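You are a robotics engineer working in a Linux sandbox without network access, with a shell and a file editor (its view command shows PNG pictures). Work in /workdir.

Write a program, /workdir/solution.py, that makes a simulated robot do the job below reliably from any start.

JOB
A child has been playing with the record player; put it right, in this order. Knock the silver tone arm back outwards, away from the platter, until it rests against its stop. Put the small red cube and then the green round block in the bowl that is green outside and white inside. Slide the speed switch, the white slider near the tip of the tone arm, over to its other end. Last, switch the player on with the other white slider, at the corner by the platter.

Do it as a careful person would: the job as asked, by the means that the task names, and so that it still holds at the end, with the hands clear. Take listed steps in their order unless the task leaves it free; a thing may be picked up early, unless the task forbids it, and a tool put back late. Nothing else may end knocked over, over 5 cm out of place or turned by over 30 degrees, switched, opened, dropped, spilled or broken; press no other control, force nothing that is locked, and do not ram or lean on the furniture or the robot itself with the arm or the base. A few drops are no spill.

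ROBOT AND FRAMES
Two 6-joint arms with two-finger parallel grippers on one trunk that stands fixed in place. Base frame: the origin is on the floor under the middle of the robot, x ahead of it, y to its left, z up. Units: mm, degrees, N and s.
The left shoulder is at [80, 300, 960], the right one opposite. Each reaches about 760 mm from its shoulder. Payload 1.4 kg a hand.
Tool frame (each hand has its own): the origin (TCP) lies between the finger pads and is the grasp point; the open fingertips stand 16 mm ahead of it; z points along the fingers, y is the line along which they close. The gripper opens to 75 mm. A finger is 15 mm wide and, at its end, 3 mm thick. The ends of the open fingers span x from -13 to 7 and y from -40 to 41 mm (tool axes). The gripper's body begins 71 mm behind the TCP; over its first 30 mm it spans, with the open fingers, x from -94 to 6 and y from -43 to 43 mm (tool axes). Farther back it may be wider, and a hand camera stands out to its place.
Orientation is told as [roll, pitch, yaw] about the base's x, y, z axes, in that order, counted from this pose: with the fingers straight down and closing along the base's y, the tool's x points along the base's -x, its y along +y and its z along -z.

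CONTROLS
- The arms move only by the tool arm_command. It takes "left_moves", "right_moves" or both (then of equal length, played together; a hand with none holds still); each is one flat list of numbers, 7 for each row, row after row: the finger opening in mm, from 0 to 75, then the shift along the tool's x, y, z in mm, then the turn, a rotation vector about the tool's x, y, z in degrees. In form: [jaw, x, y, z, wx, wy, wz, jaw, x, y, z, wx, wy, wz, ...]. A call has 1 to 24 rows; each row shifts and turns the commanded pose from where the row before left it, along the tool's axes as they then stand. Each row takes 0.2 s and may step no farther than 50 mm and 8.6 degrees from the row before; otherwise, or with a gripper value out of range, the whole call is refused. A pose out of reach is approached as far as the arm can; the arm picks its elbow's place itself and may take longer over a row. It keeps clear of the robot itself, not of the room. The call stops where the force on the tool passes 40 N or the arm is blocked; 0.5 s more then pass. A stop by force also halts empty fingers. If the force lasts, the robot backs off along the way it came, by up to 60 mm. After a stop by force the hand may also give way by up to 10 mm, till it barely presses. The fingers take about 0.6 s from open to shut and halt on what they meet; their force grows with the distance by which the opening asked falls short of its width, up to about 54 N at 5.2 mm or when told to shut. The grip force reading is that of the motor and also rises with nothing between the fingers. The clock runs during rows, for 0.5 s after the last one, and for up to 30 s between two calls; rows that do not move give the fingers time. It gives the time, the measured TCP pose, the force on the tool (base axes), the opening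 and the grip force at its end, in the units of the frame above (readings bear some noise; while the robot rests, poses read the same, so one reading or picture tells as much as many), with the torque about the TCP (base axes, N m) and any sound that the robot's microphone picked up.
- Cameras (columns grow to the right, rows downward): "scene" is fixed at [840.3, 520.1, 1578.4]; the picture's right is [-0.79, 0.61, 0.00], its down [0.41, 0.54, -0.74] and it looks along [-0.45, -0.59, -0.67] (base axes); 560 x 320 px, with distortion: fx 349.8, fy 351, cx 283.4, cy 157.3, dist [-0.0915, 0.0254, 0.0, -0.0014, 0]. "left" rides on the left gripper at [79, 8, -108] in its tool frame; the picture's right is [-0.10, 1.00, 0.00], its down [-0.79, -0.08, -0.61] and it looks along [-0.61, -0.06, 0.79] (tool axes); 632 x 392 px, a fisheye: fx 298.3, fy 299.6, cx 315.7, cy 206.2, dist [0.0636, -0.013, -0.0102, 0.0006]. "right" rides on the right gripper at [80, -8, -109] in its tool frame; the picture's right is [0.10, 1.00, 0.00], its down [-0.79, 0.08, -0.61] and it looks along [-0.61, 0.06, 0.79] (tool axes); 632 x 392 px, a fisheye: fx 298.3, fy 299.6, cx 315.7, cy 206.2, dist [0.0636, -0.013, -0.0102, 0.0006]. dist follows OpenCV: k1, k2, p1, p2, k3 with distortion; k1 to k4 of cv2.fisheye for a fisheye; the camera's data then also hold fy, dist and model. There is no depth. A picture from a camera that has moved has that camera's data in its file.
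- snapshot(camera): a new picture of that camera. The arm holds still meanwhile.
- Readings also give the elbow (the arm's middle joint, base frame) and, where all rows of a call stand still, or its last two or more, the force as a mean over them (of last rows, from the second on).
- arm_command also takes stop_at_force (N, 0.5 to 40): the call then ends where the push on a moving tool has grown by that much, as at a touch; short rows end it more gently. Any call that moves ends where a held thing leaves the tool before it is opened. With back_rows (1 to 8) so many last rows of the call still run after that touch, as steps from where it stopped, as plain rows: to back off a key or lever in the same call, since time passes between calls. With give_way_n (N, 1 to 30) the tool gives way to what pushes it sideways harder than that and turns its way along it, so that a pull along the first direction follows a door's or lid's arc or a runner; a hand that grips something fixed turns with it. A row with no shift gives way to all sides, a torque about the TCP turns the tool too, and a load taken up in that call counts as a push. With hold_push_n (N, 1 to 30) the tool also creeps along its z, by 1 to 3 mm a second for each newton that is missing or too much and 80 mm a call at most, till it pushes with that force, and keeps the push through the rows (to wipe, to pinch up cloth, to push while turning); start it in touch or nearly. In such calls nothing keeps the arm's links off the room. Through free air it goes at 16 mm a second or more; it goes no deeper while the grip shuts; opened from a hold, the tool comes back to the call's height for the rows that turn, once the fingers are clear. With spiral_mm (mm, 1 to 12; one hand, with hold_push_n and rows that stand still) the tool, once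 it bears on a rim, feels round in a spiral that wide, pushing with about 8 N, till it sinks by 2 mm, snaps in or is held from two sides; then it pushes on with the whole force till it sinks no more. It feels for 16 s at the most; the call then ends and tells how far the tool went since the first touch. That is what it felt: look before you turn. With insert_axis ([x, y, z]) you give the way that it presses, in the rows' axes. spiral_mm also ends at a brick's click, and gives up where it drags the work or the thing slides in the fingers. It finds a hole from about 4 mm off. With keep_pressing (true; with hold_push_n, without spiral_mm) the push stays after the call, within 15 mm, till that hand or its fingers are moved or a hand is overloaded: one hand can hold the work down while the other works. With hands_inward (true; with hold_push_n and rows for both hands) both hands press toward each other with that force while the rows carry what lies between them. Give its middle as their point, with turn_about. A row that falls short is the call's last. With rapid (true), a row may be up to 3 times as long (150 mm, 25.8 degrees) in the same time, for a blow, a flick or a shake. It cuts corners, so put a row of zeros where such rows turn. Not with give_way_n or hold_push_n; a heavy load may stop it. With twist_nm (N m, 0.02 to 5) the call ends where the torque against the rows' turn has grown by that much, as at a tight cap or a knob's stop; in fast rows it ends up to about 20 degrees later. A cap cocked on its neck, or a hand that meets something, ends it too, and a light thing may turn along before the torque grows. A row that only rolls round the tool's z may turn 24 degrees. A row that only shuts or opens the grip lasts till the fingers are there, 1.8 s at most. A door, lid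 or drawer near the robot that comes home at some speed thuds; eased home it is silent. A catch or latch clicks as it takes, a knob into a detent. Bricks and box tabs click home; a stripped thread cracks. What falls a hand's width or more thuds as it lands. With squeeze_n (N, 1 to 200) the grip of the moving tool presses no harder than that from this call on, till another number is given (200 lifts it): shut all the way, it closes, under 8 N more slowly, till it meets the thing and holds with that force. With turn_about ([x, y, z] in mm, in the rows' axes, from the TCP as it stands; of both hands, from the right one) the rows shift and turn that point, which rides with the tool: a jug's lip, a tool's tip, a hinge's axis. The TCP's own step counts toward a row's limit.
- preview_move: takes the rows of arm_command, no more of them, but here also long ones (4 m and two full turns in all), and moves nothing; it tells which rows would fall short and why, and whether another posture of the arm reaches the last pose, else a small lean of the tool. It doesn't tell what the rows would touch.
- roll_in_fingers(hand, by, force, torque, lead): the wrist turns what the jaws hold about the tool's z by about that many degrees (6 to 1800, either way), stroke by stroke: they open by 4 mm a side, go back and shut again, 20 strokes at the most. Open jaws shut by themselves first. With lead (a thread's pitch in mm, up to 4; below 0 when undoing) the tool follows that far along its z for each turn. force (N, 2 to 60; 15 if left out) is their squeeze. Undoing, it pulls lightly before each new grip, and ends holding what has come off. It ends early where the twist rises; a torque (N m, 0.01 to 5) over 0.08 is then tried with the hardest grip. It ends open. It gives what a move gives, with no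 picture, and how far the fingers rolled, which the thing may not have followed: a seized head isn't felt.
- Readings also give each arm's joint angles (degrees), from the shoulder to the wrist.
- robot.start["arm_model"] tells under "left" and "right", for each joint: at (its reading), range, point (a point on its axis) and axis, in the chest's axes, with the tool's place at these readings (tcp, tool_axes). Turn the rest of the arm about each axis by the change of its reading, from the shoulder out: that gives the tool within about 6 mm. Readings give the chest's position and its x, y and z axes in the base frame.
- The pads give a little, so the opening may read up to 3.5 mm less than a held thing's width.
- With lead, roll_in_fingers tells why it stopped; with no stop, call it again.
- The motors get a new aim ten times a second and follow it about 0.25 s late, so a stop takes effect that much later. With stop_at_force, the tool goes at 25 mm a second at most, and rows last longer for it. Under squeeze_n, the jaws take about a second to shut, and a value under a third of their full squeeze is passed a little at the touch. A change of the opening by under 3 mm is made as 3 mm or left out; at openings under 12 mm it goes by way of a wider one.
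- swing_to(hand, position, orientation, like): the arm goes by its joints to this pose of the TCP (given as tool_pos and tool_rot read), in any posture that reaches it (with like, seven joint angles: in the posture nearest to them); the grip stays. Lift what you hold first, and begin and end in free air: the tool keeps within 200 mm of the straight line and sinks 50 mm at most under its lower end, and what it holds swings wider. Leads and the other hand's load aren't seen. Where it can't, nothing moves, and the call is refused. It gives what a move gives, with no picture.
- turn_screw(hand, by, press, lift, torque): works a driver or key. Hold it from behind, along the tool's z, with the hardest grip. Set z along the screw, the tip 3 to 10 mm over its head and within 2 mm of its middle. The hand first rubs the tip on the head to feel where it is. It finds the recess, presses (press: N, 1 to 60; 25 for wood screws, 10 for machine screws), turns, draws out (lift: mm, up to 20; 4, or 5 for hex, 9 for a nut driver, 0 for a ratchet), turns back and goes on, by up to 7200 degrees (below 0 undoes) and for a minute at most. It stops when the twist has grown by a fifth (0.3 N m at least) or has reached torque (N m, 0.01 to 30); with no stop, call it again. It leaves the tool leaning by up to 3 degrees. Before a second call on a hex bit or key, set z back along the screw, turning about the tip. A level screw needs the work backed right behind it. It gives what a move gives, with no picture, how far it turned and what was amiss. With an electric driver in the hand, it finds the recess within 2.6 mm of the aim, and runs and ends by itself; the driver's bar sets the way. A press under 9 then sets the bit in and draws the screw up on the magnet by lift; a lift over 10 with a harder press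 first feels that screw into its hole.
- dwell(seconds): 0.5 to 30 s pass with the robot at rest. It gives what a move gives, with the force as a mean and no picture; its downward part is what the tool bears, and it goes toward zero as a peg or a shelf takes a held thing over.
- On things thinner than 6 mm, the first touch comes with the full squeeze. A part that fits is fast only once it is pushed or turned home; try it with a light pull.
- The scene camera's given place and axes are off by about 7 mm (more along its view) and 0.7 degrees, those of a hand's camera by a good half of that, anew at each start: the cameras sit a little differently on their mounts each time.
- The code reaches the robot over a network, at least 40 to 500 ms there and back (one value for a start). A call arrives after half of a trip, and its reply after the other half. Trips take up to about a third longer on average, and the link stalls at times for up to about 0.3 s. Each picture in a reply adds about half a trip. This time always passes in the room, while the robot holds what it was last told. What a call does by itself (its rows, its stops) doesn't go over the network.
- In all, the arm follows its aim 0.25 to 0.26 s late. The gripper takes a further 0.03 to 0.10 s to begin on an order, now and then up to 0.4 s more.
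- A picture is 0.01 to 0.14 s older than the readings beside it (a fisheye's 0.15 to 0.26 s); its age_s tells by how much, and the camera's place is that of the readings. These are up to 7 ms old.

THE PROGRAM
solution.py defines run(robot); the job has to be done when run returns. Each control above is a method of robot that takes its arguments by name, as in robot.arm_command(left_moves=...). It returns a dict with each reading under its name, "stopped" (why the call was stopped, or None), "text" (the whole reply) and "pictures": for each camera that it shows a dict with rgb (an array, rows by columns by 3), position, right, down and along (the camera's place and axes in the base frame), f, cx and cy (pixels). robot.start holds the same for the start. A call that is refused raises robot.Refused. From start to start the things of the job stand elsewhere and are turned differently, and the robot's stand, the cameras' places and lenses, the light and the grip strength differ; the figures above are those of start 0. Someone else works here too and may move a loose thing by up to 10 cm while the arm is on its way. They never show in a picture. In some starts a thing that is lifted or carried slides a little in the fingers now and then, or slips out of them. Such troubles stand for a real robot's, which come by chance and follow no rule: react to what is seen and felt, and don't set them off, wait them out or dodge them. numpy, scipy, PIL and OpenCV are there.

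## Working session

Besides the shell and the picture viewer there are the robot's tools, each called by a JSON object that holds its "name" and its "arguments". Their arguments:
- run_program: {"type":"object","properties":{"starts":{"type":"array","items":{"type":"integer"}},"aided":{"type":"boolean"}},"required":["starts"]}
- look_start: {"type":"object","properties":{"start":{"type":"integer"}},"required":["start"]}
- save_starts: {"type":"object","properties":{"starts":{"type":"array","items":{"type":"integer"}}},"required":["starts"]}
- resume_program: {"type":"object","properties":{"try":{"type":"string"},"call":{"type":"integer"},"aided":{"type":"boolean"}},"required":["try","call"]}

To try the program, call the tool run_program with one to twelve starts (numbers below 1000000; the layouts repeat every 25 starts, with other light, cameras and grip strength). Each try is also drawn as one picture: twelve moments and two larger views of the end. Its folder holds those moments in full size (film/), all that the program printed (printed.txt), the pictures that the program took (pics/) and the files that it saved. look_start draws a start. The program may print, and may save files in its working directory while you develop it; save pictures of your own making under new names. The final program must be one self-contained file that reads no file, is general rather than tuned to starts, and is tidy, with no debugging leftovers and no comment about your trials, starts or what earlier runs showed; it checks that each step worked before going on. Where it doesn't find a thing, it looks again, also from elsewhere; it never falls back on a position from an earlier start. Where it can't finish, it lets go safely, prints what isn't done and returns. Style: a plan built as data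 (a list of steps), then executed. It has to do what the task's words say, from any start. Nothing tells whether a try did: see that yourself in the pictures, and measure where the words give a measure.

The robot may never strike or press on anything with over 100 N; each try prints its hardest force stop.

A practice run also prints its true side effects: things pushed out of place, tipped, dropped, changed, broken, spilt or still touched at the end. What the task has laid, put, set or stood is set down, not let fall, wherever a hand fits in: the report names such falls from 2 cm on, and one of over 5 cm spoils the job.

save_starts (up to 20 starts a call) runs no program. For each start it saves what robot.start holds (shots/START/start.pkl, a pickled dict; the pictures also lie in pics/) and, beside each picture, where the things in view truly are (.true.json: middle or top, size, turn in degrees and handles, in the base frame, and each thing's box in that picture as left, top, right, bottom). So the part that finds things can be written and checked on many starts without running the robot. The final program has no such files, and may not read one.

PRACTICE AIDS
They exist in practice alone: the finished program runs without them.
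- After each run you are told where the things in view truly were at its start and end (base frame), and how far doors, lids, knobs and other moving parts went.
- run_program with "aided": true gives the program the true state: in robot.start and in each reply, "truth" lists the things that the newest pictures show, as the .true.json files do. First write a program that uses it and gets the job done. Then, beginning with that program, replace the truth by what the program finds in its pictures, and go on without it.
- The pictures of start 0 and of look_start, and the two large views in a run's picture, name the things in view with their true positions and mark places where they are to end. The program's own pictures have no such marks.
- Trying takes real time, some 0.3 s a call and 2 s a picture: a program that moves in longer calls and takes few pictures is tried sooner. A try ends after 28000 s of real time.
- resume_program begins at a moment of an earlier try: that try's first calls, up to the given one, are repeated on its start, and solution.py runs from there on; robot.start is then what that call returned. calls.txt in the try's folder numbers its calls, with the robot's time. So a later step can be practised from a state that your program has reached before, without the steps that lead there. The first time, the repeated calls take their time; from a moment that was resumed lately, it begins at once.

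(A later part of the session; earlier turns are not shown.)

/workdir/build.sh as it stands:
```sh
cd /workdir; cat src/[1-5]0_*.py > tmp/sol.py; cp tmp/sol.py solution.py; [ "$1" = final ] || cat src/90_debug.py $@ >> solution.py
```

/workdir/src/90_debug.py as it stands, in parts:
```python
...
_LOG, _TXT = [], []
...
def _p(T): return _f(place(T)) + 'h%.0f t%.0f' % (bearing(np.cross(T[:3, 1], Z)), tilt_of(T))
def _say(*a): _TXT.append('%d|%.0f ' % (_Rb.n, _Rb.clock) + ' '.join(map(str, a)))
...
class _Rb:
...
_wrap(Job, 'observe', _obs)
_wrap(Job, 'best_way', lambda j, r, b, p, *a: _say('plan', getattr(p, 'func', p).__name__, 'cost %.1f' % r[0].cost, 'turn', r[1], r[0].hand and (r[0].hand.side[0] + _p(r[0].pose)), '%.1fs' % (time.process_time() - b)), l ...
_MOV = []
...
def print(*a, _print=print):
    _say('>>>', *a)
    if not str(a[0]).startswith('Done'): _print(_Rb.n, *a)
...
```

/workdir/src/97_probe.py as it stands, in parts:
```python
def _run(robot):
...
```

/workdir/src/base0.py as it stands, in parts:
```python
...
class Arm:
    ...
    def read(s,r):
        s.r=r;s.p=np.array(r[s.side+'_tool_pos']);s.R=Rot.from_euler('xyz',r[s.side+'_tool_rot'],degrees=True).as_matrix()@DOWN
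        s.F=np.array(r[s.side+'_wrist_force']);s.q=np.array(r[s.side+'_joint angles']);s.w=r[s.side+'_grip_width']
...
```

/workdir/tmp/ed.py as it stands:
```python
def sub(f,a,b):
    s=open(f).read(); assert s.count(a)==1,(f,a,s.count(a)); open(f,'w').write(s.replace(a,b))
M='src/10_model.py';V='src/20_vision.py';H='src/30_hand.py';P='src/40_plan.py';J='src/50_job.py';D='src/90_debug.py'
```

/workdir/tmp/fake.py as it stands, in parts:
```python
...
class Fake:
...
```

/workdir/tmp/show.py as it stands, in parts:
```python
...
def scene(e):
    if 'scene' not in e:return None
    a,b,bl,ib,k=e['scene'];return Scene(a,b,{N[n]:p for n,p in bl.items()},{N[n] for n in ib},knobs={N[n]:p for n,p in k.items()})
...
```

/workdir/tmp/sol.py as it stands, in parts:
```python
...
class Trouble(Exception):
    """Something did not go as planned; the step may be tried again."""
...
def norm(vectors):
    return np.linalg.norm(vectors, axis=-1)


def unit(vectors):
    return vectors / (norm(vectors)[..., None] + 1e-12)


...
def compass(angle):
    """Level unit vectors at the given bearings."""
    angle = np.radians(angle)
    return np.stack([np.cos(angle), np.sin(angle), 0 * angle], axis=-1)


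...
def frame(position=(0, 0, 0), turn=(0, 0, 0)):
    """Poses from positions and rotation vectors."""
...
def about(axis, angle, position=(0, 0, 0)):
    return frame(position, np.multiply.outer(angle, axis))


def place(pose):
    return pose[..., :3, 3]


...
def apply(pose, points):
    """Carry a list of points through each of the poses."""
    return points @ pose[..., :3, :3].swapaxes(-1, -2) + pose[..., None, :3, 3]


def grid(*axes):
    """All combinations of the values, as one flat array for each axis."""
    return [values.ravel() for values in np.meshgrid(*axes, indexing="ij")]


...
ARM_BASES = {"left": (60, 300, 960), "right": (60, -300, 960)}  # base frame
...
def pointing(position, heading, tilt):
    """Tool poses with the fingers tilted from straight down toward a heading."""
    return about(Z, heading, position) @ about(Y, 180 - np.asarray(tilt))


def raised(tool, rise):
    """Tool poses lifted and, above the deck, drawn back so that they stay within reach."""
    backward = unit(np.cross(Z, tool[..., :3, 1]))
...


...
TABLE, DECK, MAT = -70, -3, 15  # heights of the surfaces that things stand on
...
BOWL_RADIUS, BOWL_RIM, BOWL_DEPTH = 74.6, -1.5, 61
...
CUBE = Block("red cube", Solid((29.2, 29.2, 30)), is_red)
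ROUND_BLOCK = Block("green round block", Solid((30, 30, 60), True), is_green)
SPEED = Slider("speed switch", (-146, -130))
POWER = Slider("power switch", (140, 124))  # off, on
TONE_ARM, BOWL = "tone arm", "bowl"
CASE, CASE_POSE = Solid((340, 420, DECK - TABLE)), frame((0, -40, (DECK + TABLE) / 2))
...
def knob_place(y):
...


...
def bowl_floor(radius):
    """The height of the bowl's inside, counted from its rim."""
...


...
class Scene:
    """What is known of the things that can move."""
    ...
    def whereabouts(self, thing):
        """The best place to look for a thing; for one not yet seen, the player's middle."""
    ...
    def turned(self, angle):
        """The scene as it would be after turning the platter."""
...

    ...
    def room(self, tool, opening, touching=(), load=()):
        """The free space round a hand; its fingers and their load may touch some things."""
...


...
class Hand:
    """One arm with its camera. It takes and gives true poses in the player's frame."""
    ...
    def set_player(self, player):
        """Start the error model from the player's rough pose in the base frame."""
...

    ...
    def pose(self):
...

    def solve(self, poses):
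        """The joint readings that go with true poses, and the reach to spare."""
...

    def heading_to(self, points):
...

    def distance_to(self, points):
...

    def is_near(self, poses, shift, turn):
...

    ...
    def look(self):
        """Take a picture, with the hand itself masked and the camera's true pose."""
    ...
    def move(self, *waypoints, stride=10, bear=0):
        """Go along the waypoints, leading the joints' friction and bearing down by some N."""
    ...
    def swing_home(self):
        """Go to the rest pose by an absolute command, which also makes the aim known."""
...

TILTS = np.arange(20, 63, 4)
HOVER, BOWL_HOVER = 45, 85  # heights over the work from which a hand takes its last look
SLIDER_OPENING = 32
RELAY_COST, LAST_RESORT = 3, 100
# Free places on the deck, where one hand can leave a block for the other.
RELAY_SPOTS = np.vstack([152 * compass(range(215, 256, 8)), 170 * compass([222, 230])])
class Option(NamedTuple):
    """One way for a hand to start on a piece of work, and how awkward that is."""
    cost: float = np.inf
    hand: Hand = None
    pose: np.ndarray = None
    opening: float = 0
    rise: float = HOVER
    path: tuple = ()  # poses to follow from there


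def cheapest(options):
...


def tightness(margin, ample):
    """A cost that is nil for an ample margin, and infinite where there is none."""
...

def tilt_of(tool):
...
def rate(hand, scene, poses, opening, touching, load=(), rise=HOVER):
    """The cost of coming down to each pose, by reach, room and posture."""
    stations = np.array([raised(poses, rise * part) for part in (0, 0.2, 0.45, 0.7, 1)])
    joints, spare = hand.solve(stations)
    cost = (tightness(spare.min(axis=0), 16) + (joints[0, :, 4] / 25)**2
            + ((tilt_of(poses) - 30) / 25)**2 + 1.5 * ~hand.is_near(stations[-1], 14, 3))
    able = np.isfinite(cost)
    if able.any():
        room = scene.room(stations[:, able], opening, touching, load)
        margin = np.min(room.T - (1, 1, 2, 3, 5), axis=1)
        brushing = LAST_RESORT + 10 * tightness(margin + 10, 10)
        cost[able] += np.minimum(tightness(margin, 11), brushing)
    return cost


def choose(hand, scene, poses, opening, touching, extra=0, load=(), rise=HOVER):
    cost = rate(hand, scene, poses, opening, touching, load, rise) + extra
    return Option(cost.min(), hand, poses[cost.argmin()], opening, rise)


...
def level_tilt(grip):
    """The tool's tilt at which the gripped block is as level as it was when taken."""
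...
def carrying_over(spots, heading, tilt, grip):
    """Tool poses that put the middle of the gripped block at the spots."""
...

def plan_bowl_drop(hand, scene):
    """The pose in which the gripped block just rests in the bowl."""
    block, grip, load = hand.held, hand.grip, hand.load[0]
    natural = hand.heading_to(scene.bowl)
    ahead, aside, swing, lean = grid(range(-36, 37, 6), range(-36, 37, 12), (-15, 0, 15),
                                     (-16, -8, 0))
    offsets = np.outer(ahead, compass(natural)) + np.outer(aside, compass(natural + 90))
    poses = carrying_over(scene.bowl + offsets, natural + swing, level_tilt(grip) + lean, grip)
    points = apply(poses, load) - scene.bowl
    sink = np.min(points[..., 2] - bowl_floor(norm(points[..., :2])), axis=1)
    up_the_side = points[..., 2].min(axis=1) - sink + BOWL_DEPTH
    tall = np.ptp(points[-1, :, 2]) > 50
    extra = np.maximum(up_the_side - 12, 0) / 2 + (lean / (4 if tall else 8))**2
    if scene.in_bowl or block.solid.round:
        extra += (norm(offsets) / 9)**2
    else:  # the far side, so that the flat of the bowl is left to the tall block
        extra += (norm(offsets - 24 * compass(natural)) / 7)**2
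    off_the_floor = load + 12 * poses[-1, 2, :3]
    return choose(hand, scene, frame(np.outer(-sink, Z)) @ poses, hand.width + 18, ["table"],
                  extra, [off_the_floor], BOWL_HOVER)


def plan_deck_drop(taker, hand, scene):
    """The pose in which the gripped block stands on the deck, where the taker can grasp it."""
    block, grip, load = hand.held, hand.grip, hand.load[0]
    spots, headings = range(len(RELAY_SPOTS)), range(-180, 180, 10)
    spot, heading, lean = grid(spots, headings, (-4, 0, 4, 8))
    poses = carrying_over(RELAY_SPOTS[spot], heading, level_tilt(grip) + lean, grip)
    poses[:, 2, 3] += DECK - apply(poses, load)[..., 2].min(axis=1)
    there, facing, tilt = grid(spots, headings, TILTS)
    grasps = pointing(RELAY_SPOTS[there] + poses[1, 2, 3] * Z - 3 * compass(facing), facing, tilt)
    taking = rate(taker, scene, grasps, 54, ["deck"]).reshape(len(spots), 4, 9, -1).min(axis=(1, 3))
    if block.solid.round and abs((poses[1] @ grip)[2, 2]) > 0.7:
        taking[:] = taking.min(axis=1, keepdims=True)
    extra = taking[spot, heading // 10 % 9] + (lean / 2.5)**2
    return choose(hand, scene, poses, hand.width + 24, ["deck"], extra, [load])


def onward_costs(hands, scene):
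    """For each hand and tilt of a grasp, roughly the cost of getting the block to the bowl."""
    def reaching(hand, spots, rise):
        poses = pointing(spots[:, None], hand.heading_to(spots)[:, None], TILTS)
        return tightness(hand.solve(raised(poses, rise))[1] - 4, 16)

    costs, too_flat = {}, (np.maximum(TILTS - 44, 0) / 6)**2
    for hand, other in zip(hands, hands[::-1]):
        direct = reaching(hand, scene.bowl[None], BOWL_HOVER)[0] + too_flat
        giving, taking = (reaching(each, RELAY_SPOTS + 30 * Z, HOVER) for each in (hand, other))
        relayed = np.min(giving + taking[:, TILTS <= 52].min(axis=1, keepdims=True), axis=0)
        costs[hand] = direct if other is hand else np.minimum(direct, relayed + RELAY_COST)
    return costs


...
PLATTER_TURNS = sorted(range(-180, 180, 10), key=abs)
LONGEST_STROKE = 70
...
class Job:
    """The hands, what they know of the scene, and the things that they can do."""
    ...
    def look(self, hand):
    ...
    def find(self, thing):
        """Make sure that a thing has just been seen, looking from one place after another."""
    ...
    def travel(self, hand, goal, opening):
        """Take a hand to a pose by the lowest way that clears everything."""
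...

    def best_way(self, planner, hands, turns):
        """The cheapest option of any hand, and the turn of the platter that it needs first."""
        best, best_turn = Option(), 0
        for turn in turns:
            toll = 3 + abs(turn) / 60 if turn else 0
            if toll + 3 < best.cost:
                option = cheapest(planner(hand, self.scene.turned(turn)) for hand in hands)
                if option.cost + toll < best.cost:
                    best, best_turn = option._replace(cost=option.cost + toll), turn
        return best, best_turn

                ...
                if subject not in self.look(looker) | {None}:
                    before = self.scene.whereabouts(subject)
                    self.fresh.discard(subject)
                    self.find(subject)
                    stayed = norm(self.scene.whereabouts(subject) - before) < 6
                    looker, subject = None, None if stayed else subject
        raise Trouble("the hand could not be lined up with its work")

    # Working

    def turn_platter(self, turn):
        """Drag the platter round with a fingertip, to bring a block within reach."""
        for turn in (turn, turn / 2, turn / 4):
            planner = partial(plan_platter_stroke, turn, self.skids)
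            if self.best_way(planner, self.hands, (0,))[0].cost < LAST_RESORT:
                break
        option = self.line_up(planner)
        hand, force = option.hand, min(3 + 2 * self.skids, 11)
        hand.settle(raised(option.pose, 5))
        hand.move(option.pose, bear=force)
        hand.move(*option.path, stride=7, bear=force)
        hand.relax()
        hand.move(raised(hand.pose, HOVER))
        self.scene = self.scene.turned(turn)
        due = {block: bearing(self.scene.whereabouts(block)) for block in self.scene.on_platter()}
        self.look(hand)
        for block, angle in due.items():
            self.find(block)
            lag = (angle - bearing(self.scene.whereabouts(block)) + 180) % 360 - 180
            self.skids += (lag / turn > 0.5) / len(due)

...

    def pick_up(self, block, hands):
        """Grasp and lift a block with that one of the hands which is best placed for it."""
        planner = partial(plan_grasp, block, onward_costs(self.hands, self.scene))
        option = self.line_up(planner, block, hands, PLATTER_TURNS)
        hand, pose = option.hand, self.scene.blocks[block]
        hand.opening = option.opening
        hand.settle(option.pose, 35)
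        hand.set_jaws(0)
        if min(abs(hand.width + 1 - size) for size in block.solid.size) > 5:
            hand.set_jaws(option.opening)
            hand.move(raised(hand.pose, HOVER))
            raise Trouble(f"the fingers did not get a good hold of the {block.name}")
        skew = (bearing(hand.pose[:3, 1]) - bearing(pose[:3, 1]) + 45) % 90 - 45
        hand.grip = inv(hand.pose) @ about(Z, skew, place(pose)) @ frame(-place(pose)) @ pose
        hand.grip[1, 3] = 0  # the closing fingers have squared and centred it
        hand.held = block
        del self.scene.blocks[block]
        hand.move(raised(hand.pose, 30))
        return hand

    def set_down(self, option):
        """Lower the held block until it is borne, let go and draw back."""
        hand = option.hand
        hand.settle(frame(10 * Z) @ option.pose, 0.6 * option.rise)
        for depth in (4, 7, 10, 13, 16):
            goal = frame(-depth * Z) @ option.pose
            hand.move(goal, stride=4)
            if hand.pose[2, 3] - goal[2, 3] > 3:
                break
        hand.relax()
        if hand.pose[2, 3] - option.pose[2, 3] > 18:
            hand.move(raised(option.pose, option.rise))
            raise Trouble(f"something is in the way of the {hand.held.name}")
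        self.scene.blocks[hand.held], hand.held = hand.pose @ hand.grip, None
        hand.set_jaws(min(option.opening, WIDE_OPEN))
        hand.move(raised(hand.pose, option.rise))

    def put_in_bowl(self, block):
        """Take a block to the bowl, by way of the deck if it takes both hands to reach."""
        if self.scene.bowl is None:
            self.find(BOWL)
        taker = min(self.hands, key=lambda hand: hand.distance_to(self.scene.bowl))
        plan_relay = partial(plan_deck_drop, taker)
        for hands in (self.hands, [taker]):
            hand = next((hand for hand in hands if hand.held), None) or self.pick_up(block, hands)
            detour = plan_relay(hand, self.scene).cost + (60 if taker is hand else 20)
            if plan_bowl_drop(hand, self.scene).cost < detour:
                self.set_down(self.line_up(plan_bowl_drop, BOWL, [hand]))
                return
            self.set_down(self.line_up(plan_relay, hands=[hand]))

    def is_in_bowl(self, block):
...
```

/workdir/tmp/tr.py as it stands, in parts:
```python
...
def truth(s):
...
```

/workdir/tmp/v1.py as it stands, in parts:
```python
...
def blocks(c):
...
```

```bash
cd /workdir && cat > tmp/t12.py <<'EOF'
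import sys,glob,pickle,numpy as np
sys.path.insert(0,'tmp')
from sol import *
np.set_printoptions(precision=1,suppress=True,linewidth=200)
def load(r):
    L=pickle.load(open('runs/'+r+'/log.pkl','rb')); e=[e for e in L if e['side']=='right'][-1]
    h=Hand.__new__(Hand); h.side='right'; h.errors=e['before'][1]; h.reading=e['reading']; h.width=29.2
    return h,e['scene'][1]
if __name__=='__main__':
  for r in ('026_start3140','011_start15'):
    h,b=load(r); print(r,h.errors,h.distance_to(b))
    P=pointing(b,h.heading_to(b),TILTS); print(h.solve(raised(P,BOWL_HOVER))[1]); print(h.solve(frame(-40*Z)@P)[1])
    for far in (0,20,40):
      bb=b+far*compass(h.heading_to(b))
      for blk in (CUBE,ROUND_BLOCK):
        o=[]
        for t in TILTS[3:]:
            h.held=blk; half=blk.solid.size[2]/2; h.grip=inv(pointing(max(half-14,6)*Z-3*X,0,t)); s=Scene(0,bb)
            if blk is ROUND_BLOCK: s.blocks[CUBE]=frame(bb-46*Z+15*compass(h.heading_to(b))); s.in_bowl={CUBE}
            p=plan_bowl_drop(h,s); o.append('%d:%.0f/%.0f'%(t,p.cost,(place(p.pose@h.grip)-bb)@compass(h.heading_to(b))))
        print(far,blk.name[0],*o)
EOF
python3 tmp/t12.py; cat tmp/fake.py
```

```text
026_start3140 [-715.   134.5  107.3  -39.6    1.    -0.    -4.3    1.     0.4    0.4    0.6   -2. ] 756.6796615200756
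[-178.1 -161.3 -144.4 -127.5 -110.6  -93.9  -77.5  -61.4  -45.8  -30.7  -16.4]
[-189.9 -173.1 -156.3 -139.8 -123.6 -107.8  -92.6  -78.1  -64.3  -51.5  -39.7]
0 r 32:inf/-36 36:inf/-36 40:inf/-36 44:inf/-36 48:inf/-36 52:inf/-36 56:inf/-36 60:inf/-36
0 g 32:inf/-36 36:inf/-36 40:inf/-36 44:inf/-36 48:inf/-36 52:inf/-36 56:inf/-36 60:inf/-36
20 r 32:inf/-36 36:inf/-36 40:inf/-36 44:inf/-36 48:inf/-36 52:inf/-36 56:inf/-36 60:inf/-36
20 g 32:inf/-36 36:inf/-36 40:inf/-36 44:inf/-36 48:inf/-36 52:inf/-36 56:inf/-36 60:inf/-36
40 r 32:inf/-36 36:inf/-36 40:inf/-36 44:inf/-36 48:inf/-36 52:inf/-36 56:inf/-36 60:inf/-36
40 g 32:inf/-36 36:inf/-36 40:inf/-36 44:inf/-36 48:inf/-36 52:inf/-36 56:inf/-36 60:inf/-36
011_start15 [-634.7 -354.4   98.4    6.7    0.2    0.    -3.2   -0.2    1.3   -2.7   -0.    -3.8] 504.8650134356671
[ 53.5  69.5  85.8 102.3 119.  135.7 152.5 169.2 176.  162.2 149.2]
[ 59.9  76.7  93.4 110.  126.3 142.3 157.8 172.7 175.  163.9 153.9]
0 r 32:5/24 36:5/30 40:5/30 44:6/24 48:6/24 52:6/24 56:7/24 60:8/24
0 g 32:9/-24 36:9/-24 40:9/-24 44:9/-24 48:10/-24 52:12/-24 56:13/-18 60:14/-24
20 r 32:5/24 36:5/30 40:5/30 44:6/24 48:6/24 52:6/24 56:7/24 60:8/24
20 g 32:9/-24 36:9/-24 40:9/-24 44:9/-24 48:10/-24 52:12/-24 56:13/-18 60:14/-24
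40 r 32:5/24 36:5/30 40:5/30 44:6/24 48:6/24 52:6/24 56:7/24 60:8/24
40 g 32:9/-24 36:9/-24 40:9/-24 44:9/-24 48:10/-24 52:12/-24 56:13/-18 60:14/-24
import sys;sys.path.insert(0,'.')
import solution as S,pickle,tr,time
from solution import *
from builtins import print
from cam import pframe
class Fake:
    class Refused(Exception):pass
    def __init__(s,st):
        s.start=st;s.T={k:frame(st[k+'_tool_pos'],np.degrees(Rotation.from_euler('xyz',st[k+'_tool_rot'],degrees=True).as_rotvec()))@about(Y,180) for k in ARM_BASES};s.w={k:75 for k in ARM_BASES};s.t=0
        s.q={k:inverse_kinematics(frame(-np.array(ARM_BASES[k]))@s.T[k])[0] for k in s.T}
    def follow(s,k):
        q=inverse_kinematics(frame(-np.array(ARM_BASES[k]))@s.T[k])[0];s.q[k]=np.clip(s.q[k],q-FRICTION_LAG,q+FRICTION_LAG)
    def rep(s):
        r=dict(stopped=None,text='',clock=s.t)
        for k in s.T:
            T=frame(ARM_BASES[k])@forward_kinematics(s.q[k]);r[k+'_tool_pos']=place(T);r[k+'_tool_rot']=Rotation.from_matrix((T@about(Y,180))[:3,:3]).as_euler('xyz',degrees=True);r[k+'_grip_width']=s.w[k];r[k+'_wrist_force']=[0,0,0]
        return r
    def arm_command(s,**kw):
        (k,m),=[(k,m) for k,m in kw.items() if k.endswith('moves')];k=k[:-6];m=np.reshape(m,(-1,7))
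        for r in m:
            assert norm(r[1:4])<50 and norm(r[4:])<8.6;s.T[k]=s.T[k]@frame(r[1:4],r[4:]);s.t+=.2;s.follow(k)
        s.w[k]=29 if r[0]==0 and (not m.any() or s.w[k]==29) else r[0];s.t+=.5
        return s.rep()
    def swing_to(s,hand,position,orientation):
        s.T[hand]=frame(position,np.degrees(Rotation.from_euler('xyz',orientation,degrees=True).as_rotvec()))@about(Y,180);s.follow(hand);return s.rep()
for arg in sys.argv[1:]:
    s,dx,dy,rnd=(list(map(int,arg.split(':')))+[0,0,0])[:4]
    st=pickle.load(open(f'shots/{s}/start.pkl','rb'));T=tr.truth(s);o,R=pframe(T.values());f=lambda p:R.T@(np.array(p)-o)
    P=frame(o+[dx,dy,0],turn_of(R));rng=np.random.default_rng(rnd)
    a,b,yaw=f(T['cube block']['centre']),f(T['round block']['centre']),T['cube block']['yaw']
    if rnd:
        while 1:
            a,b=[compass(rng.uniform(0,360))*rng.uniform(38,102)+z*Z for z in(30,45)];yaw=rng.uniform(0,90)
            if norm(a-b)>60:break
    def gb(j):
        for h in j.hands:h.set_player(P);h.located=True;h.swing_home()
        j.scene=Scene(22,f(T['cereal bowl']['centre'])+[0,0,34],{CUBE:about(Z,yaw,a),ROUND_BLOCK:frame(b)},knobs={SPEED:-146,POWER:140});j.knob_goals[SPEED]=-130
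        j.hands=[h for h in j.hands if h.distance_to(np.array([j.scene.whereabouts(t) for t in(SPEED,POWER,BOWL)])).min()<700]
    def look(j,h):
        al={CUBE,ROUND_BLOCK,BOWL,TONE_ARM,SPEED,POWER};j.fresh|=al;S._Rb.pics+=1
        j.scene.in_bowl={k for k,p in j.scene.blocks.items() if norm(place(p)-j.scene.bowl)<70};return al
    def shove(j,t,opt,d):
        opt.hand.move(opt.pose,*opt.path,raised(opt.path[-1],45))
        if opt.opening==0:j.scene.arm_angle=0
        else:k=SPEED if d[1]>0 else POWER;j.scene.knobs[k]=j.knob_goals[k]
    Job.get_bearings=gb;Job.look=look;Job.shove=shove;S._TXT.clear();S._Rb.n=S._Rb.pics=0;t=time.time()
    S._run(S._Rb(Fake(st)));L=[x.split(' ',2)[2][5:].rsplit(' ',1)[0].replace('cost ','').replace(' turn 0','') for x in S._TXT if ' plan ' in x]
    import re
    K=[x for i,x in enumerate(L) if i+1==len(L) or x[:6]!=L[i+1][:6] or x[:5]=='slide' and x[-12:]!=L[i+1][-12:]]
    print(arg,(o+[dx,dy,0]).astype(int),'n',S._Rb.n,' '.join(x[:2]+re.sub(r'\[.*','',x.split(' ',1)[1]).replace(' ','') for x in K))
```

{"name": "save_starts", "arguments": {"starts": [3140,90403,1000,1001,1002,1003,1004,1005,1006,1007,1008,1009,1010,1011,1012,1013,1014,1015,1016,1017]}}

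```text
shots/3140: start.pkl, pics/000_scene.true.json, pics/000_right.true.json, pics/000_left.true.json
shots/90403: start.pkl, pics/000_scene.true.json, pics/000_right.true.json, pics/000_left.true.json
shots/1000: start.pkl, pics/000_scene.true.json, pics/000_right.true.json, pics/000_left.true.json
shots/1001: start.pkl, pics/000_scene.true.json, pics/000_right.true.json, pics/000_left.true.json
shots/1002: start.pkl, pics/000_scene.true.json, pics/000_right.true.json, pics/000_left.true.json
shots/1003: start.pkl, pics/000_scene.true.json, pics/000_right.true.json, pics/000_left.true.json
shots/1004: start.pkl, pics/000_scene.true.json, pics/000_right.true.json, pics/000_left.true.json
start 1005: the simulator could not run this start; take another
shots/1006: start.pkl, pics/000_scene.true.json, pics/000_right.true.json, pics/000_left.true.json
shots/1007: start.pkl, pics/000_scene.true.json, pics/000_right.true.json, pics/000_left.true.json
shots/1008: start.pkl, pics/000_scene.true.json, pics/000_right.true.json, pics/000_left.true.json
shots/1009: start.pkl, pics/000_scene.true.json, pics/000_right.true.json, pics/000_left.true.json
shots/1010: start.pkl, pics/000_scene.true.json, pics/000_right.true.json, pics/000_left.true.json
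shots/1011: start.pkl, pics/000_scene.true.json, pics/000_right.true.json, pics/000_left.true.json
shots/1012: start.pkl, pics/000_scene.true.json, pics/000_right.true.json, pics/000_left.true.json
shots/1013: start.pkl, pics/000_scene.true.json, pics/000_right.true.json, pics/000_left.true.json
shots/1014: start.pkl, pics/000_scene.true.json, pics/000_right.true.json, pics/000_left.true.json
shots/1015: start.pkl, pics/000_scene.true.json, pics/000_right.true.json, pics/000_left.true.json
shots/1016: start.pkl, pics/000_scene.true.json, pics/000_right.true.json, pics/000_left.true.json
shots/1017: start.pkl, pics/000_scene.true.json, pics/000_right.true.json, pics/000_left.true.json
```

```bash
cd /workdir && cat tmp/tr.py; grep -n "def pframe" -A12 tmp/cam.py; df -h . | tail -1; du -sh shots
```

```text
import json,pickle,numpy as np
def truth(s):
    T={}
    for c in ('scene','left','right'):
        for t in json.load(open(f'shots/{s}/pics/000_{c}.true.json'))['things']: T[t['name']]=t
    return T
if __name__=='__main__':
  np.set_printoptions(precision=1,suppress=True)
  for s in range(20):
    T=truth(s)
    d=pickle.load(open(f'shots/{s}/start.pkl','rb'))
    ps=T.get('record player power switch');ss=T['record player speed switch'];ta=T['record player tone arm']
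    v=np.array(ps['centre'])-ss['centre']; L=np.linalg.norm(v); v/=L
    u=np.array([v[1],-v[0],0]);R=np.array([u,v,[0,0,1]])
    o=np.array(ps['centre'])+140*u-140*v
    yaw=np.degrees(np.arctan2(u[1],u[0]))
    f=lambda p:R@(np.array(p)-o)
    print(s,'o',o,'yaw %.1f'%yaw,'L %.1f'%L,'plat',f(T['record player platter']['pivot']) if 'record player platter' in T else None,'spd',f(ss['centre']),ss['now'],ps['now'],'piv',f(ta['pivot']),'h',f(ta['handles'][0]),ta['now'],'cube',f(T['cube block']['centre']),'rb',f(T['round block']['centre']),'bowl',f(T['cereal bowl']['centre']),T['cereal bowl']['centre'], d['left_tool_pos'],d['left_tool_rot'])
21:def pframe(things):
22-    T={x['name']:x for x in things}
23-    a=np.array(T['record player power switch']['centre']);b=np.array(T['record player speed switch']['centre'])
24-    v=(a-b)/np.linalg.norm(a-b);u=np.array([v[1],-v[0],0]);R=np.array([u,v,[0,0,1]]).T
25-    return a+140*u-140*v-[0,0,4],R
26-def circ(r,z,c=(0,0),n=90):
27-    a=np.linspace(0,2*np.pi,n,endpoint=False);return np.stack([c[0]+r*np.cos(a),c[1]+r*np.sin(a),z+0*a],1)
28-def rect(u0,u1,v0,v1,z,n=40):
29-    C=np.array([[u0,v0,z],[u1,v0,z],[u1,v1,z],[u0,v1,z],[u0,v0,z]],float)
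30-    return np.vstack([np.linspace(C[i],C[i+1],n) for i in range(4)])
/dev/vda        252G  4.2G   77G   6% /
288M	shots
```

```bash
cd /workdir && cat > tmp/stands.py <<'EOF'
import sys,glob,numpy as np
sys.path.insert(0,'tmp')
import tr
from collections import defaultdict
G=defaultdict(list)
for s in sorted(int(p[6:]) for p in glob.glob('shots/*')):
    try: T=tr.truth(s)
    except Exception: continue
    c=lambda n:np.array(T[n]['centre'])[:2] if n in T else np.array([np.nan]*2)
    sp,pw,b=c('record player speed switch'),c('record player power switch'),c('cereal bowl')
    v=pw-sp; yaw=np.degrees(np.arctan2(-v[0],v[1]))
    d=lambda p:min(np.hypot(p[0]-60,p[1]-y) for y in(300,-300))
    G[(s%25,'%.0f,%.0f'%tuple(sp))].append((s,'y%.0f b%.0f s%.0f p%.0f'%(yaw,d(b),d(sp),d(pw))))
for k in sorted(G): print(*k,G[k][0][1],*[s for s,_ in G[k]])
EOF
python3 tmp/stands.py
```

```text
0 551,-68 y-5 b492 s543 p523 0 100 200 300 1000
1 546,-67 y-5 b501 s539 p519 1 101 201 301 1001
2 546,-34 y-5 b473 s554 p513 2 102 202 302 1002
3 441,-335 y-39 b350 s383 p591 203 1003 90403
3 549,75 y6 b564 s538 p462 3 103 303
4 525,-15 y5 b496 s545 p441 4 104 204 304 1004
5 482,342 y40 b592 s424 p351 5 105 205
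5 537,-45 y-4 b491 s541 p503 305
6 540,1 y1 b510 s566 p476 206
6 541,-99 y1 b504 s521 p490 6 106 306 1006
7 569,29 y4 b558 s577 p490 7 107 207 307 1007
8 558,10 y1 b517 s576 p491 8 108 208 308 1008
9 559,-97 y-0 b497 s539 p513 309
9 560,3 y-0 b503 s582 p501 9 209 1009
9 609,-47 y-0 b548 s604 p554 109
10 522,-67 y-2 b443 s517 p479 10 110 210 310 1010
11 542,-59 y-6 b491 s539 p515 11 111 211 311 1011
12 556,0 y3 b548 s580 p482 12 312 1012
12 608,-48 y3 b594 s603 p538 112 212
13 526,-73 y3 b483 s518 p460 13 113
13 571,29 y3 b540 s578 p498 213 313 1013
14 570,-40 y6 b536 s572 p485 14 114 214 314 1014
15 515,-96 y-7 b441 s499 p502 215 315 1015
15 559,-152 y-7 b488 s520 p558 15 115
15 664,-158 y38 b736 s620 p486 3140
16 549,-25 y-0 b525 s561 p493 16 116 216 316 1016
17 560,-53 y-1 b495 s558 p511 17 117 217 317 1017
18 555,-66 y-3 b516 s548 p518 118
18 608,-19 y-3 b572 s616 p566 18 218 318
19 554,-14 y-2 b519 s571 p506 19 119 219 319
```

```bash
cd /workdir && cat > tmp/e.py <<'EOF'
import sys; sys.path.insert(0,'tmp')
from ed import *
sub(P,'TILTS = np.arange(20, 63, 4)\n','TILTS = np.arange(20, 73, 4)\nFLAT = 60  # tilted beyond this, the camera hangs low and sees little of the work\n')
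sub(P,'RELAY_COST, LAST_RESORT = 3, 100','RELAY_COST, STRETCH_COST, LAST_RESORT = 3, 15, 100')
sub(P,'''    path: tuple = ()  # poses to follow from there
''','''    path: tuple = ()  # poses to follow from there
    gap: float = 0  # what is left under a block that cannot be lowered all the way
''')
sub(P,'''    cost = (tightness(spare.min(axis=0), 16) + (joints[0, :, 4] / 25)**2
            + ((tilt_of(poses) - 30) / 25)**2 + 1.5 * ~hand.is_near(stations[-1], 14, 3))
''','''    tilt = tilt_of(poses)
    cost = (tightness(spare.min(axis=0), 16) + (joints[0, :, 4] / 25)**2 + ((tilt - 30) / 25)**2
            + 1.5 * np.maximum(tilt - FLAT, 0) + 1.5 * ~hand.is_near(stations[-1], 14, 3))
''')
sub(P,'''    cost = rate(hand, scene, poses, opening, touching, load, rise) + extra
    return Option(cost.min(), hand, poses[cost.argmin()], opening, rise)
''','''    """The best of the poses, given an extra cost for each."""
    best = Option()
    for batch in np.array_split(np.argsort(extra), len(extra) // 200 + 1):
        if extra[batch[0]] < best.cost:
            cost = rate(hand, scene, poses[batch], opening, touching, load, rise) + extra[batch]
            pose = poses[batch[cost.argmin()]]
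            best = cheapest([best, Option(cost.min(), hand, pose, opening, rise)])
    return best
''')
sub(P,'touching, extra=0, load=(), rise=HOVER):','touching, extra, load=(), rise=HOVER):')
s=open(P).read(); a=s.index('def plan_bowl_drop'); b=s.index('def plan_deck_drop')
s=s[:a]+'''def plan_bowl_drop(hand, scene):
    """The pose in which the gripped block just rests in the bowl, or comes as near as it can."""
    block, grip, load = hand.held, hand.grip, hand.load[0]
    natural = hand.heading_to(scene.bowl)
    ahead, aside, swing, lean = grid(range(-42, 37, 6), range(-36, 37, 12), (-15, 0, 15),
                                     range(-16, 33, 8))
    offsets = np.outer(ahead, compass(natural)) + np.outer(aside, compass(natural + 90))
    poses = carrying_over(scene.bowl + offsets, natural + swing, level_tilt(grip) + lean, grip)
    points = apply(poses, load) - scene.bowl
    sink = np.min(points[..., 2] - bowl_floor(norm(points[..., :2])), axis=1)
    up_the_side = points[..., 2].min(axis=1) - sink + BOWL_DEPTH
    upward = poses[lean == 0][0, 2, :3]
    extra = (lean / (4 if np.ptp(load @ upward) > 50 else 8))**2
    if scene.in_bowl or block.solid.round:
        extra += (norm(offsets) / 9)**2
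    else:  # the far side, so that the flat of the bowl is left to the tall block
        extra += np.minimum((norm(offsets - 24 * compass(natural)) / 7)**2,
                            12 + (norm(offsets) / 9)**2)
    best = Option()
    for gap in range(0, 37, 6):
        height = up_the_side + gap
        toll = (STRETCH_COST * (gap > 0) + gap / 2 + np.maximum(height - 12, 0) / 2
                + (np.maximum(height - 32, 0) / 2)**2)
        if toll.min() < best.cost:
            option = choose(hand, scene, frame(np.outer(gap - sink, Z)) @ poses, hand.width + 18,
                            ["table"], extra + toll, [load + 12 * upward], BOWL_HOVER)
            best = cheapest([best, option._replace(gap=gap)])
    return best


'''+s[b:]
a=s.index('def onward_costs')
s=s[:a]+'''def onward_costs(block, hands, taker, scene):
    """For each hand and tilt of a grasp, roughly the cost of getting the block to the bowl.

    The taker is the hand nearest to the bowl; it stretches for it if it has to.
    """
    def over(hand, spots):
        spots = spots.reshape(-1, 1, 3)
        return pointing(spots, hand.heading_to(spots), TILTS)

    def reaching(hand, spots, rise):
        return tightness(hand.solve(raised(over(hand, spots), rise))[1] - 4, 16)

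    costs = {hand: reaching(hand, scene.bowl, BOWL_HOVER)[0] + (np.maximum(TILTS - 44, 0) / 6)**2
             for hand in hands}
    costs[taker] = np.minimum(costs[taker], STRETCH_COST + np.abs(TILTS - FLAT) / 4)
    spots = RELAY_SPOTS + (DECK + block.solid.size[2] - 10) * Z
    taking = np.min(reaching(taker, spots, HOVER) + costs[taker], axis=1, keepdims=True)
    for hand in set(hands) - {taker}:
        cramped = scene.room(over(hand, spots), 54, ["deck", block]) < 1
        giving = reaching(hand, spots, HOVER) + STRETCH_COST * cramped
        costs[hand] = np.minimum(costs[hand], RELAY_COST + np.min(giving + taking, axis=0))
    return costs
'''
open(P,'w').write(s)
s=open(J).read(); a=s.index('    def best_way'); b=s.index('    # Working')
s=s[:a]+'''    def best_way(self, planner, hands, turns=(0,), loyalty=0):
        """The cheapest option of any hand, and the turn of the platter that it needs first."""
        best, best_turn = Option(), 0
        for turn, hand in product(turns, hands):
            toll = 3 * bool(turn) + abs(turn) / 60 + loyalty * hand.parked
            if toll + 3 * bool(turn) < best.cost:
                option = planner(hand, self.scene.turned(turn))
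                if option.cost + toll < best.cost:
                    best, best_turn = option._replace(cost=option.cost + toll), turn
        return best, best_turn

    def line_up(self, planner, subject=None, hands=None, turns=(0,)):
        """Hover over a piece of work and look, until the plan for it holds from there.

        With each look it takes more to make it change hands or shift once again.
        """
        looker, looks = None, 0
        for _ in range(14):
            option, turn = self.best_way(planner, hands or self.hands, turns, 2 * looks)
            if option.hand is None:
                raise Trouble("no hand can get there")
            hover = raised(option.pose, option.rise)
            if turn:
                self.turn_platter(turn / np.ceil(abs(turn) / LONGEST_STROKE))
                looker, looks = None, 0
            elif looker is option.hand and looker.is_near(hover, 14 + 2 * looks, 9 + 2 * looks):
                self.fresh.clear()
                return option
            else:
                looker, looks = option.hand, looks + 1
                self.travel(looker, raised(hover, 40 * looker.parked), option.opening)
                if subject not in self.look(looker) | {None}:
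                    before = self.scene.whereabouts(subject)
                    self.fresh.discard(subject)
                    self.find(subject)
                    stayed = norm(self.scene.whereabouts(subject) - before) < 6
                    looker, subject = None, None if stayed else subject
        raise Trouble("the hand could not be lined up with its work")

'''+s[b:]
open(J,'w').write(s)
sub(J,'self.best_way(planner, self.hands, (0,))[0]','self.best_way(planner, self.hands)[0]')
sub(J,'''    def pick_up(self, block, hands):''','''    def nearest_to_bowl(self):
        return min(self.hands, key=lambda hand: hand.distance_to(self.scene.bowl))

    def pick_up(self, block, hands):''')
sub(J,'''        planner = partial(plan_grasp, block, onward_costs(self.hands, self.scene))
        option = self.line_up(planner, block, hands, PLATTER_TURNS)
''','''        onward = onward_costs(block, self.hands, self.nearest_to_bowl(), self.scene)
        option = self.line_up(partial(plan_grasp, block, onward), block, hands, PLATTER_TURNS)
''')
sub(J,'for depth in (4, 7, 10, 13, 16):','for depth in (0,) if option.gap else (4, 7, 10, 13, 16):')
sub(J,'''        taker = min(self.hands, key=lambda hand: hand.distance_to(self.scene.bowl))
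        plan_relay = partial(plan_deck_drop, taker)
        for hands in (self.hands, [taker]):
            hand = next((hand for hand in hands if hand.held), None) or self.pick_up(block, hands)
            detour = plan_relay(hand, self.scene).cost + (60 if taker is hand else 20)
            if plan_bowl_drop(hand, self.scene).cost < detour:
                self.set_down(self.line_up(plan_bowl_drop, BOWL, [hand]))
                return
            self.set_down(self.line_up(plan_relay, hands=[hand]))
''','''        holders = [hand for hand in self.hands if hand.held]
        hand = holders[0] if holders else self.pick_up(block, self.hands)
        taker = self.nearest_to_bowl()
        plan_relay = partial(plan_deck_drop, taker)
        detour = plan_relay(hand, self.scene).cost + (LAST_RESORT if taker is hand else 20)
        if detour < plan_bowl_drop(hand, self.scene).cost:
            self.set_down(self.line_up(plan_relay, hands=[hand]))
            hand = self.pick_up(block, [taker])
        self.set_down(self.line_up(plan_bowl_drop, BOWL, [hand]))
''')
sub(D,"r[0].hand and (r[0].hand.side[0] + _p(r[0].pose)),","r[0].hand and (r[0].hand.side[0] + _p(r[0].pose) + ' gap%d' % r[0].gap * (r[0].gap > 0)),")
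EOF
python3 tmp/e.py; sh build.sh; sed -i "s/for r in ('026_start3140','011_start15')/for r in ('026_start3140',)/; s/'%d:%.0f\/%.0f'%(t,p.cost,(place(p.pose@h.grip)-bb)@compass(h.heading_to(b)))/'%d:inf'%t if p.pose is None else '%d>%d:c%.0f o%.0f z%.0f g%d|'%(t,round(tilt_of(p.pose)),p.cost,(place(p.pose@h.grip)-bb)@compass(h.heading_to(b)),(p.pose@h.grip)[2,3],p.gap)/; s/TILTS\[3:\]/(40,52,60)/; s/(0,20,40)/(-60,-40,-20,0,20,40)/; s/^    P=pointing.*//" tmp/t12.py; time python3 tmp/t12.py; python3 tmp/t10.py '018_*' '02[0-2]*' | cut -c1-90
```

```text
026_start3140 [-715.   134.5  107.3  -39.6    1.    -0.    -4.3    1.     0.4    0.4    0.6   -2. ] 756.6796615200756
-60 r 40>56:c35 o-24 z-42 g0| 52>52:c35 o-30 z-38 g0| 60>60:c35 o12 z-35 g12|
-60 g 40>48:c21 o-30 z-26 g0| 52>52:c15 o-24 z-29 g0| 60>60:c15 o-24 z-29 g0|
-40 r 40>56:c36 o-24 z-42 g0| 52>52:c41 o-30 z-38 g0| 60>60:c38 o-30 z-34 g0|
-40 g 40>56:c34 o-24 z-29 g0| 52>60:c21 o-24 z-28 g0| 60>60:c15 o-24 z-29 g0|
-20 r 40>56:c49 o-36 z-34 g0| 52>60:c48 o-36 z-27 g0| 60>60:c40 o-30 z-34 g0|
-20 g 40>56:c44 o-30 z-28 g0| 52>60:c25 o-24 z-28 g0| 60>60:c21 o-24 z-29 g0|
0 r 40>64:c69 o-42 z-23 g0| 52>60:c72 o-42 z-12 g0| 60>60:c78 o-42 z-21 g6|
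0 g 40>64:c68 o-30 z-29 g0| 52>60:c38 o-42 z-16 g0| 60>60:c37 o-42 z-14 g0|
20 r 40>72:c115 o-30 z-10 g30| 52>68:c84 o-42 z-14 g0| 60>68:c83 o-42 z-12 g0|
20 g 40>64:c86 o-42 z-23 g0| 52>68:c64 o-42 z-19 g0| 60>68:c54 o-42 z-16 g0|
40 r 40:inf 52>76:c154 o-42 z-1 g24| 60>76:c163 o-42 z0 g24|
40 g 40>72:c145 o-42 z-18 g6| 52>76:c121 o-42 z-11 g12| 60>76:c90 o-42 z-13 g0|
018_start109 r c6 lean-8 off24 up4 | g c16 lean0 off30 up7
018_start112 r c6 lean0 off24 up5 | g c10 lean0 off24 up3
018_start203 r c6 lean-0 off30 up9 | g c5 lean-0 off18 up0
018_start217 r c5 lean0 off30 up9 | g c6 lean0 off18 up0
018_start309 r c7 lean0 off30 up9 | g c5 lean0 off18 up0
020_start101 r c3 lean-0 off24 up5 | g c8 lean-0 off24 up3
020_start104 r c4 lean-8 off24 up4 | g c11 lean-0 off24 up3
020_start109 r c3 lean-0 off24 up5 | g c4 lean0 off12 up0
021_start103 r c7 lean-0 off30 up9 | gL c33 lean0 off18 up8
021_start105 r c9 lean8 off30 up6 | gL c30 lean-0 off12 up12
021_start109 r c4 lean-0 off24 up5
022_start103 r c7 lean0 off24 up5 | gL c33 lean0 off18 up8
022_start105 r c9 lean8 off30 up7 | gL c18 lean8 off24 up13
real	0m19.742s
user	0m19.711s
sys	0m0.188s
```

```bash
cd /workdir && cat > tmp/e.py <<'EOF'
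import sys; sys.path.insert(0,'tmp')
from ed import *
sub(P,'''    gap: float = 0  # what is left under a block that cannot be lowered all the way
''','''    firm: bool = True  # whether a block set down there has something firm under it
''')
sub(P,'''            best = cheapest([best, option._replace(gap=gap)])
''','''            if option.cost < best.cost:
                depth = scene.bowl[2] - apply(option.pose, load)[:, 2].min()
                best = option._replace(firm=gap == 0 and depth > BOWL_DEPTH - 15)
''')
sub(J,'for depth in (0,) if option.gap else (4, 7, 10, 13, 16):','for depth in (4, 7, 10, 13, 16) if option.firm else (0,):')
sub(D,"' gap%d' % r[0].gap * (r[0].gap > 0)","'~' * (not r[0].firm)")
s=open('tmp/fake.py').read()
head=s[:s.index('for arg in sys.argv')]
open('tmp/fake2.py','w').write(head+'''
import re
from multiprocessing import Pool
st=pickle.load(open('shots/100/start.pkl','rb'))
def one(seed):
    rng=np.random.default_rng(seed)
    while 1:
        a,b=[compass(rng.uniform(0,360))*rng.uniform(38,102)+z*Z for z in(30,45)];yaw=rng.uniform(0,90)
        bowl=np.array([rng.uniform(-150,-100),rng.uniform(-395,-335),-1.5]);h=rng.choice([-45,0,45,-45,45])+rng.uniform(-7,7)
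        R=about(Z,h);P=frame((0,0,rng.uniform(858,880)))@R@frame((rng.uniform(420 if abs(h)>20 else 500,640)+140,rng.uniform(-550,650),0))
        K=apply(P,np.array([a,b,bowl,knob_place(-140),knob_place(140),(-80,-120,0)]))
        d=np.min([norm((K-B)[:,:2]) for B in ARM_BASES.values()],axis=0)
        if norm(a-b)>60 and d.max()<765:break
    def gb(j):
        for h in j.hands:h.set_player(P);h.located=True;h.swing_home()
        j.scene=Scene(22,bowl,{CUBE:about(Z,yaw,a),ROUND_BLOCK:frame(b)},knobs={SPEED:-146,POWER:140});j.knob_goals[SPEED]=-130
        j.hands=[h for h in j.hands if h.distance_to(apply(CASE_POSE,CASE.corners)).min()<getattr(S,'WITHIN_REACH',660)]
    def look(j,h):
        al={CUBE,ROUND_BLOCK,BOWL,TONE_ARM,SPEED,POWER};j.fresh|=al;S._Rb.pics+=1
        j.scene.in_bowl={k for k,p in j.scene.blocks.items() if norm(place(p)-j.scene.bowl)<70}
        for k in j.scene.in_bowl:
            o=(place(j.scene.blocks[k])-bowl)*(1,1,0);j.scene.blocks[k]=frame(bowl+unit(o)*min(norm(o),15)-46*Z)
        return al
    def shove(j,t,opt,d):
        opt.hand.move(opt.pose,*opt.path,raised(opt.path[-1],45))
        if t==TONE_ARM:j.scene.arm_angle=0
        else:j.scene.knobs[t]=j.knob_goals[t]
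    Job.get_bearings=gb;Job.look=look;Job.shove=shove;S._TXT.clear();S._Rb.n=S._Rb.pics=0;S.print=lambda *a:S._say('>>>',*a)
    S._run(S._Rb(Fake(st)));L=[x.split(' ',2)[2][5:].rsplit(' ',1)[0].replace('cost ','').replace(' turn 0','') for x in S._TXT if ' plan ' in x]
    K=[x for i,x in enumerate(L) if i+1==len(L) or x[:6]!=L[i+1][:6] or x[:5]=='slide' and x[-12:]!=L[i+1][-12:]]
    bad=list(dict.fromkeys(x[:2]+re.sub(r'\\[.*\\]|\\.\\d','',x.split(' ',1)[1]).replace(' ','') for x in K if float(x.split()[1])>LIM))
    fail=any('Not done' in x for x in S._TXT)
    if len(sys.argv)==3:print('\\n'.join(x for x in S._TXT if ' plan ' in x))
    return (bad or fail) and '%d y%.0f b%.0f s%.0f p%.0f t%.0f n%d %s %s'%(seed,h,*d[2:],S._Rb.n,'FAIL'*fail,' '.join(bad[:5]))
LIM=float(sys.argv[1])
if __name__=='__main__':
    if len(sys.argv)==3:print(one(int(sys.argv[2])))
    else:
      with Pool(2) as Q:
        for r in Q.imap(one,range(int(sys.argv[2]),int(sys.argv[3]))):
            if r:print(r,flush=True)
''')
EOF
python3 tmp/e.py; sh build.sh; export OMP_NUM_THREADS=1 OPENBLAS_NUM_THREADS=1; time timeout 570 python3 tmp/fake2.py 45 0 70
```

```text
9 y-52 b736 s537 p319 t551 n42  bo64rh-52t64~
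14 y-45 b741 s554 p368 t576 n42  bo57rh-62t56~
22 y-6 b760 s597 p496 t638 n46  bo78rh-46t68~ bo51rh-46t68~
50 y44 b760 s548 p401 t579 n47  bo54lh-57t64~ bo53lh-57t68~
62 y-44 b735 s520 p305 t535 n42  bo59rh-53t60~
real	7m38.690s
user	14m40.584s
sys	0m17.233s
```

{"name": "run_program", "arguments": {"starts": [3140], "aided": true}}

```text
start 3140: the program ran to its end; ended at 469 s after 173 calls; force stops 0; side effects: none; picture: runs/028_start3140/film.png
truly, at the start (base frame, mm): record player tone arm middle [821.0, -67.0, 888.0], turned to 22.0 degrees (shut 0.0, open 47.0); cube block middle [765.0, 64.0, 890.0], turned -147.0 degrees; cereal bowl middle [796.0, -311.0, 824.0], turned 122.0 degrees; round block middle [624.0, 91.0, 905.0], turned 130.0 degrees; record player speed switch middle [664.0, -158.0, 864.0], slid to 16.0 (shut 0.0, open 16.0); record player power switch middle [486.0, 67.0, 864.0], slid to 0.0 (shut 0.0, open 16.0); paper shredder switch middle [407.0, 240.0, 517.0], slid to 0.0 (shut 0.0, open 16.0); record player platter middle [683.0, 43.0, 868.0], turned to -0.0 degrees (shut 0.0, open 360.0); record player middle [708.0, 12.0, 835.0], turned -52.0 degrees
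truly, at the end (base frame, mm): record player tone arm middle [834.0, -92.0, 888.0], turned to 0.0 degrees (shut 0.0, open 47.0); cube block middle [775.0, -315.0, 813.0], turned 78.0 degrees; cereal bowl middle [766.0, -311.0, 824.0], turned 124.0 degrees; round block middle [745.0, -306.0, 831.0], turned -127.0 degrees; record player speed switch middle [654.0, -145.0, 864.0], slid to 0.0 (shut 0.0, open 16.0); record player power switch middle [496.0, 54.0, 864.0], slid to 16.0 (shut 0.0, open 16.0); record player platter middle [683.0, 43.0, 868.0], turned to 3461.0 degrees (shut 0.0, open 360.0)
truly, parts that move: record player tone arm turns from 0 (shut) to 47 (open) degrees: 22 at the start, -0 to 22 on the way, 0 at the end; record player speed switch slides from 0 (shut) to 16 (open) mm: 16 at the start, -0 to 16 on the way, 0 at the end; record player power switch slides from 0 (shut) to 16 (open) mm: 0 at the start, 0 to 16 on the way, 16 at the end; paper shredder switch slides from 0 (shut) to 16 (open) mm: 0 at the start, 0 to 0 on the way, 0 at the end; record player platter turns from 0 (shut) to 360 (open) degrees: -0 at the start, -0.7 to 3461 on the way, 3461 at the end; record player cue lever slides from 0 (shut) to 16 (open) mm: 0 at the start, 0 to 0 on the way, 0 at the end; cassette recorder record button slides from 0 (shut) to 3 (open) mm: -0 at the start, -0 to -0 on the way, -0 at the end; cassette recorder rewind button slides from 0 (shut) to 3 (open) mm: -0 at the start, -0 to -0 on the way, -0 at the end
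65 Trouble: something is in the way of the red cube.
173 pics 44 cpu 75
```

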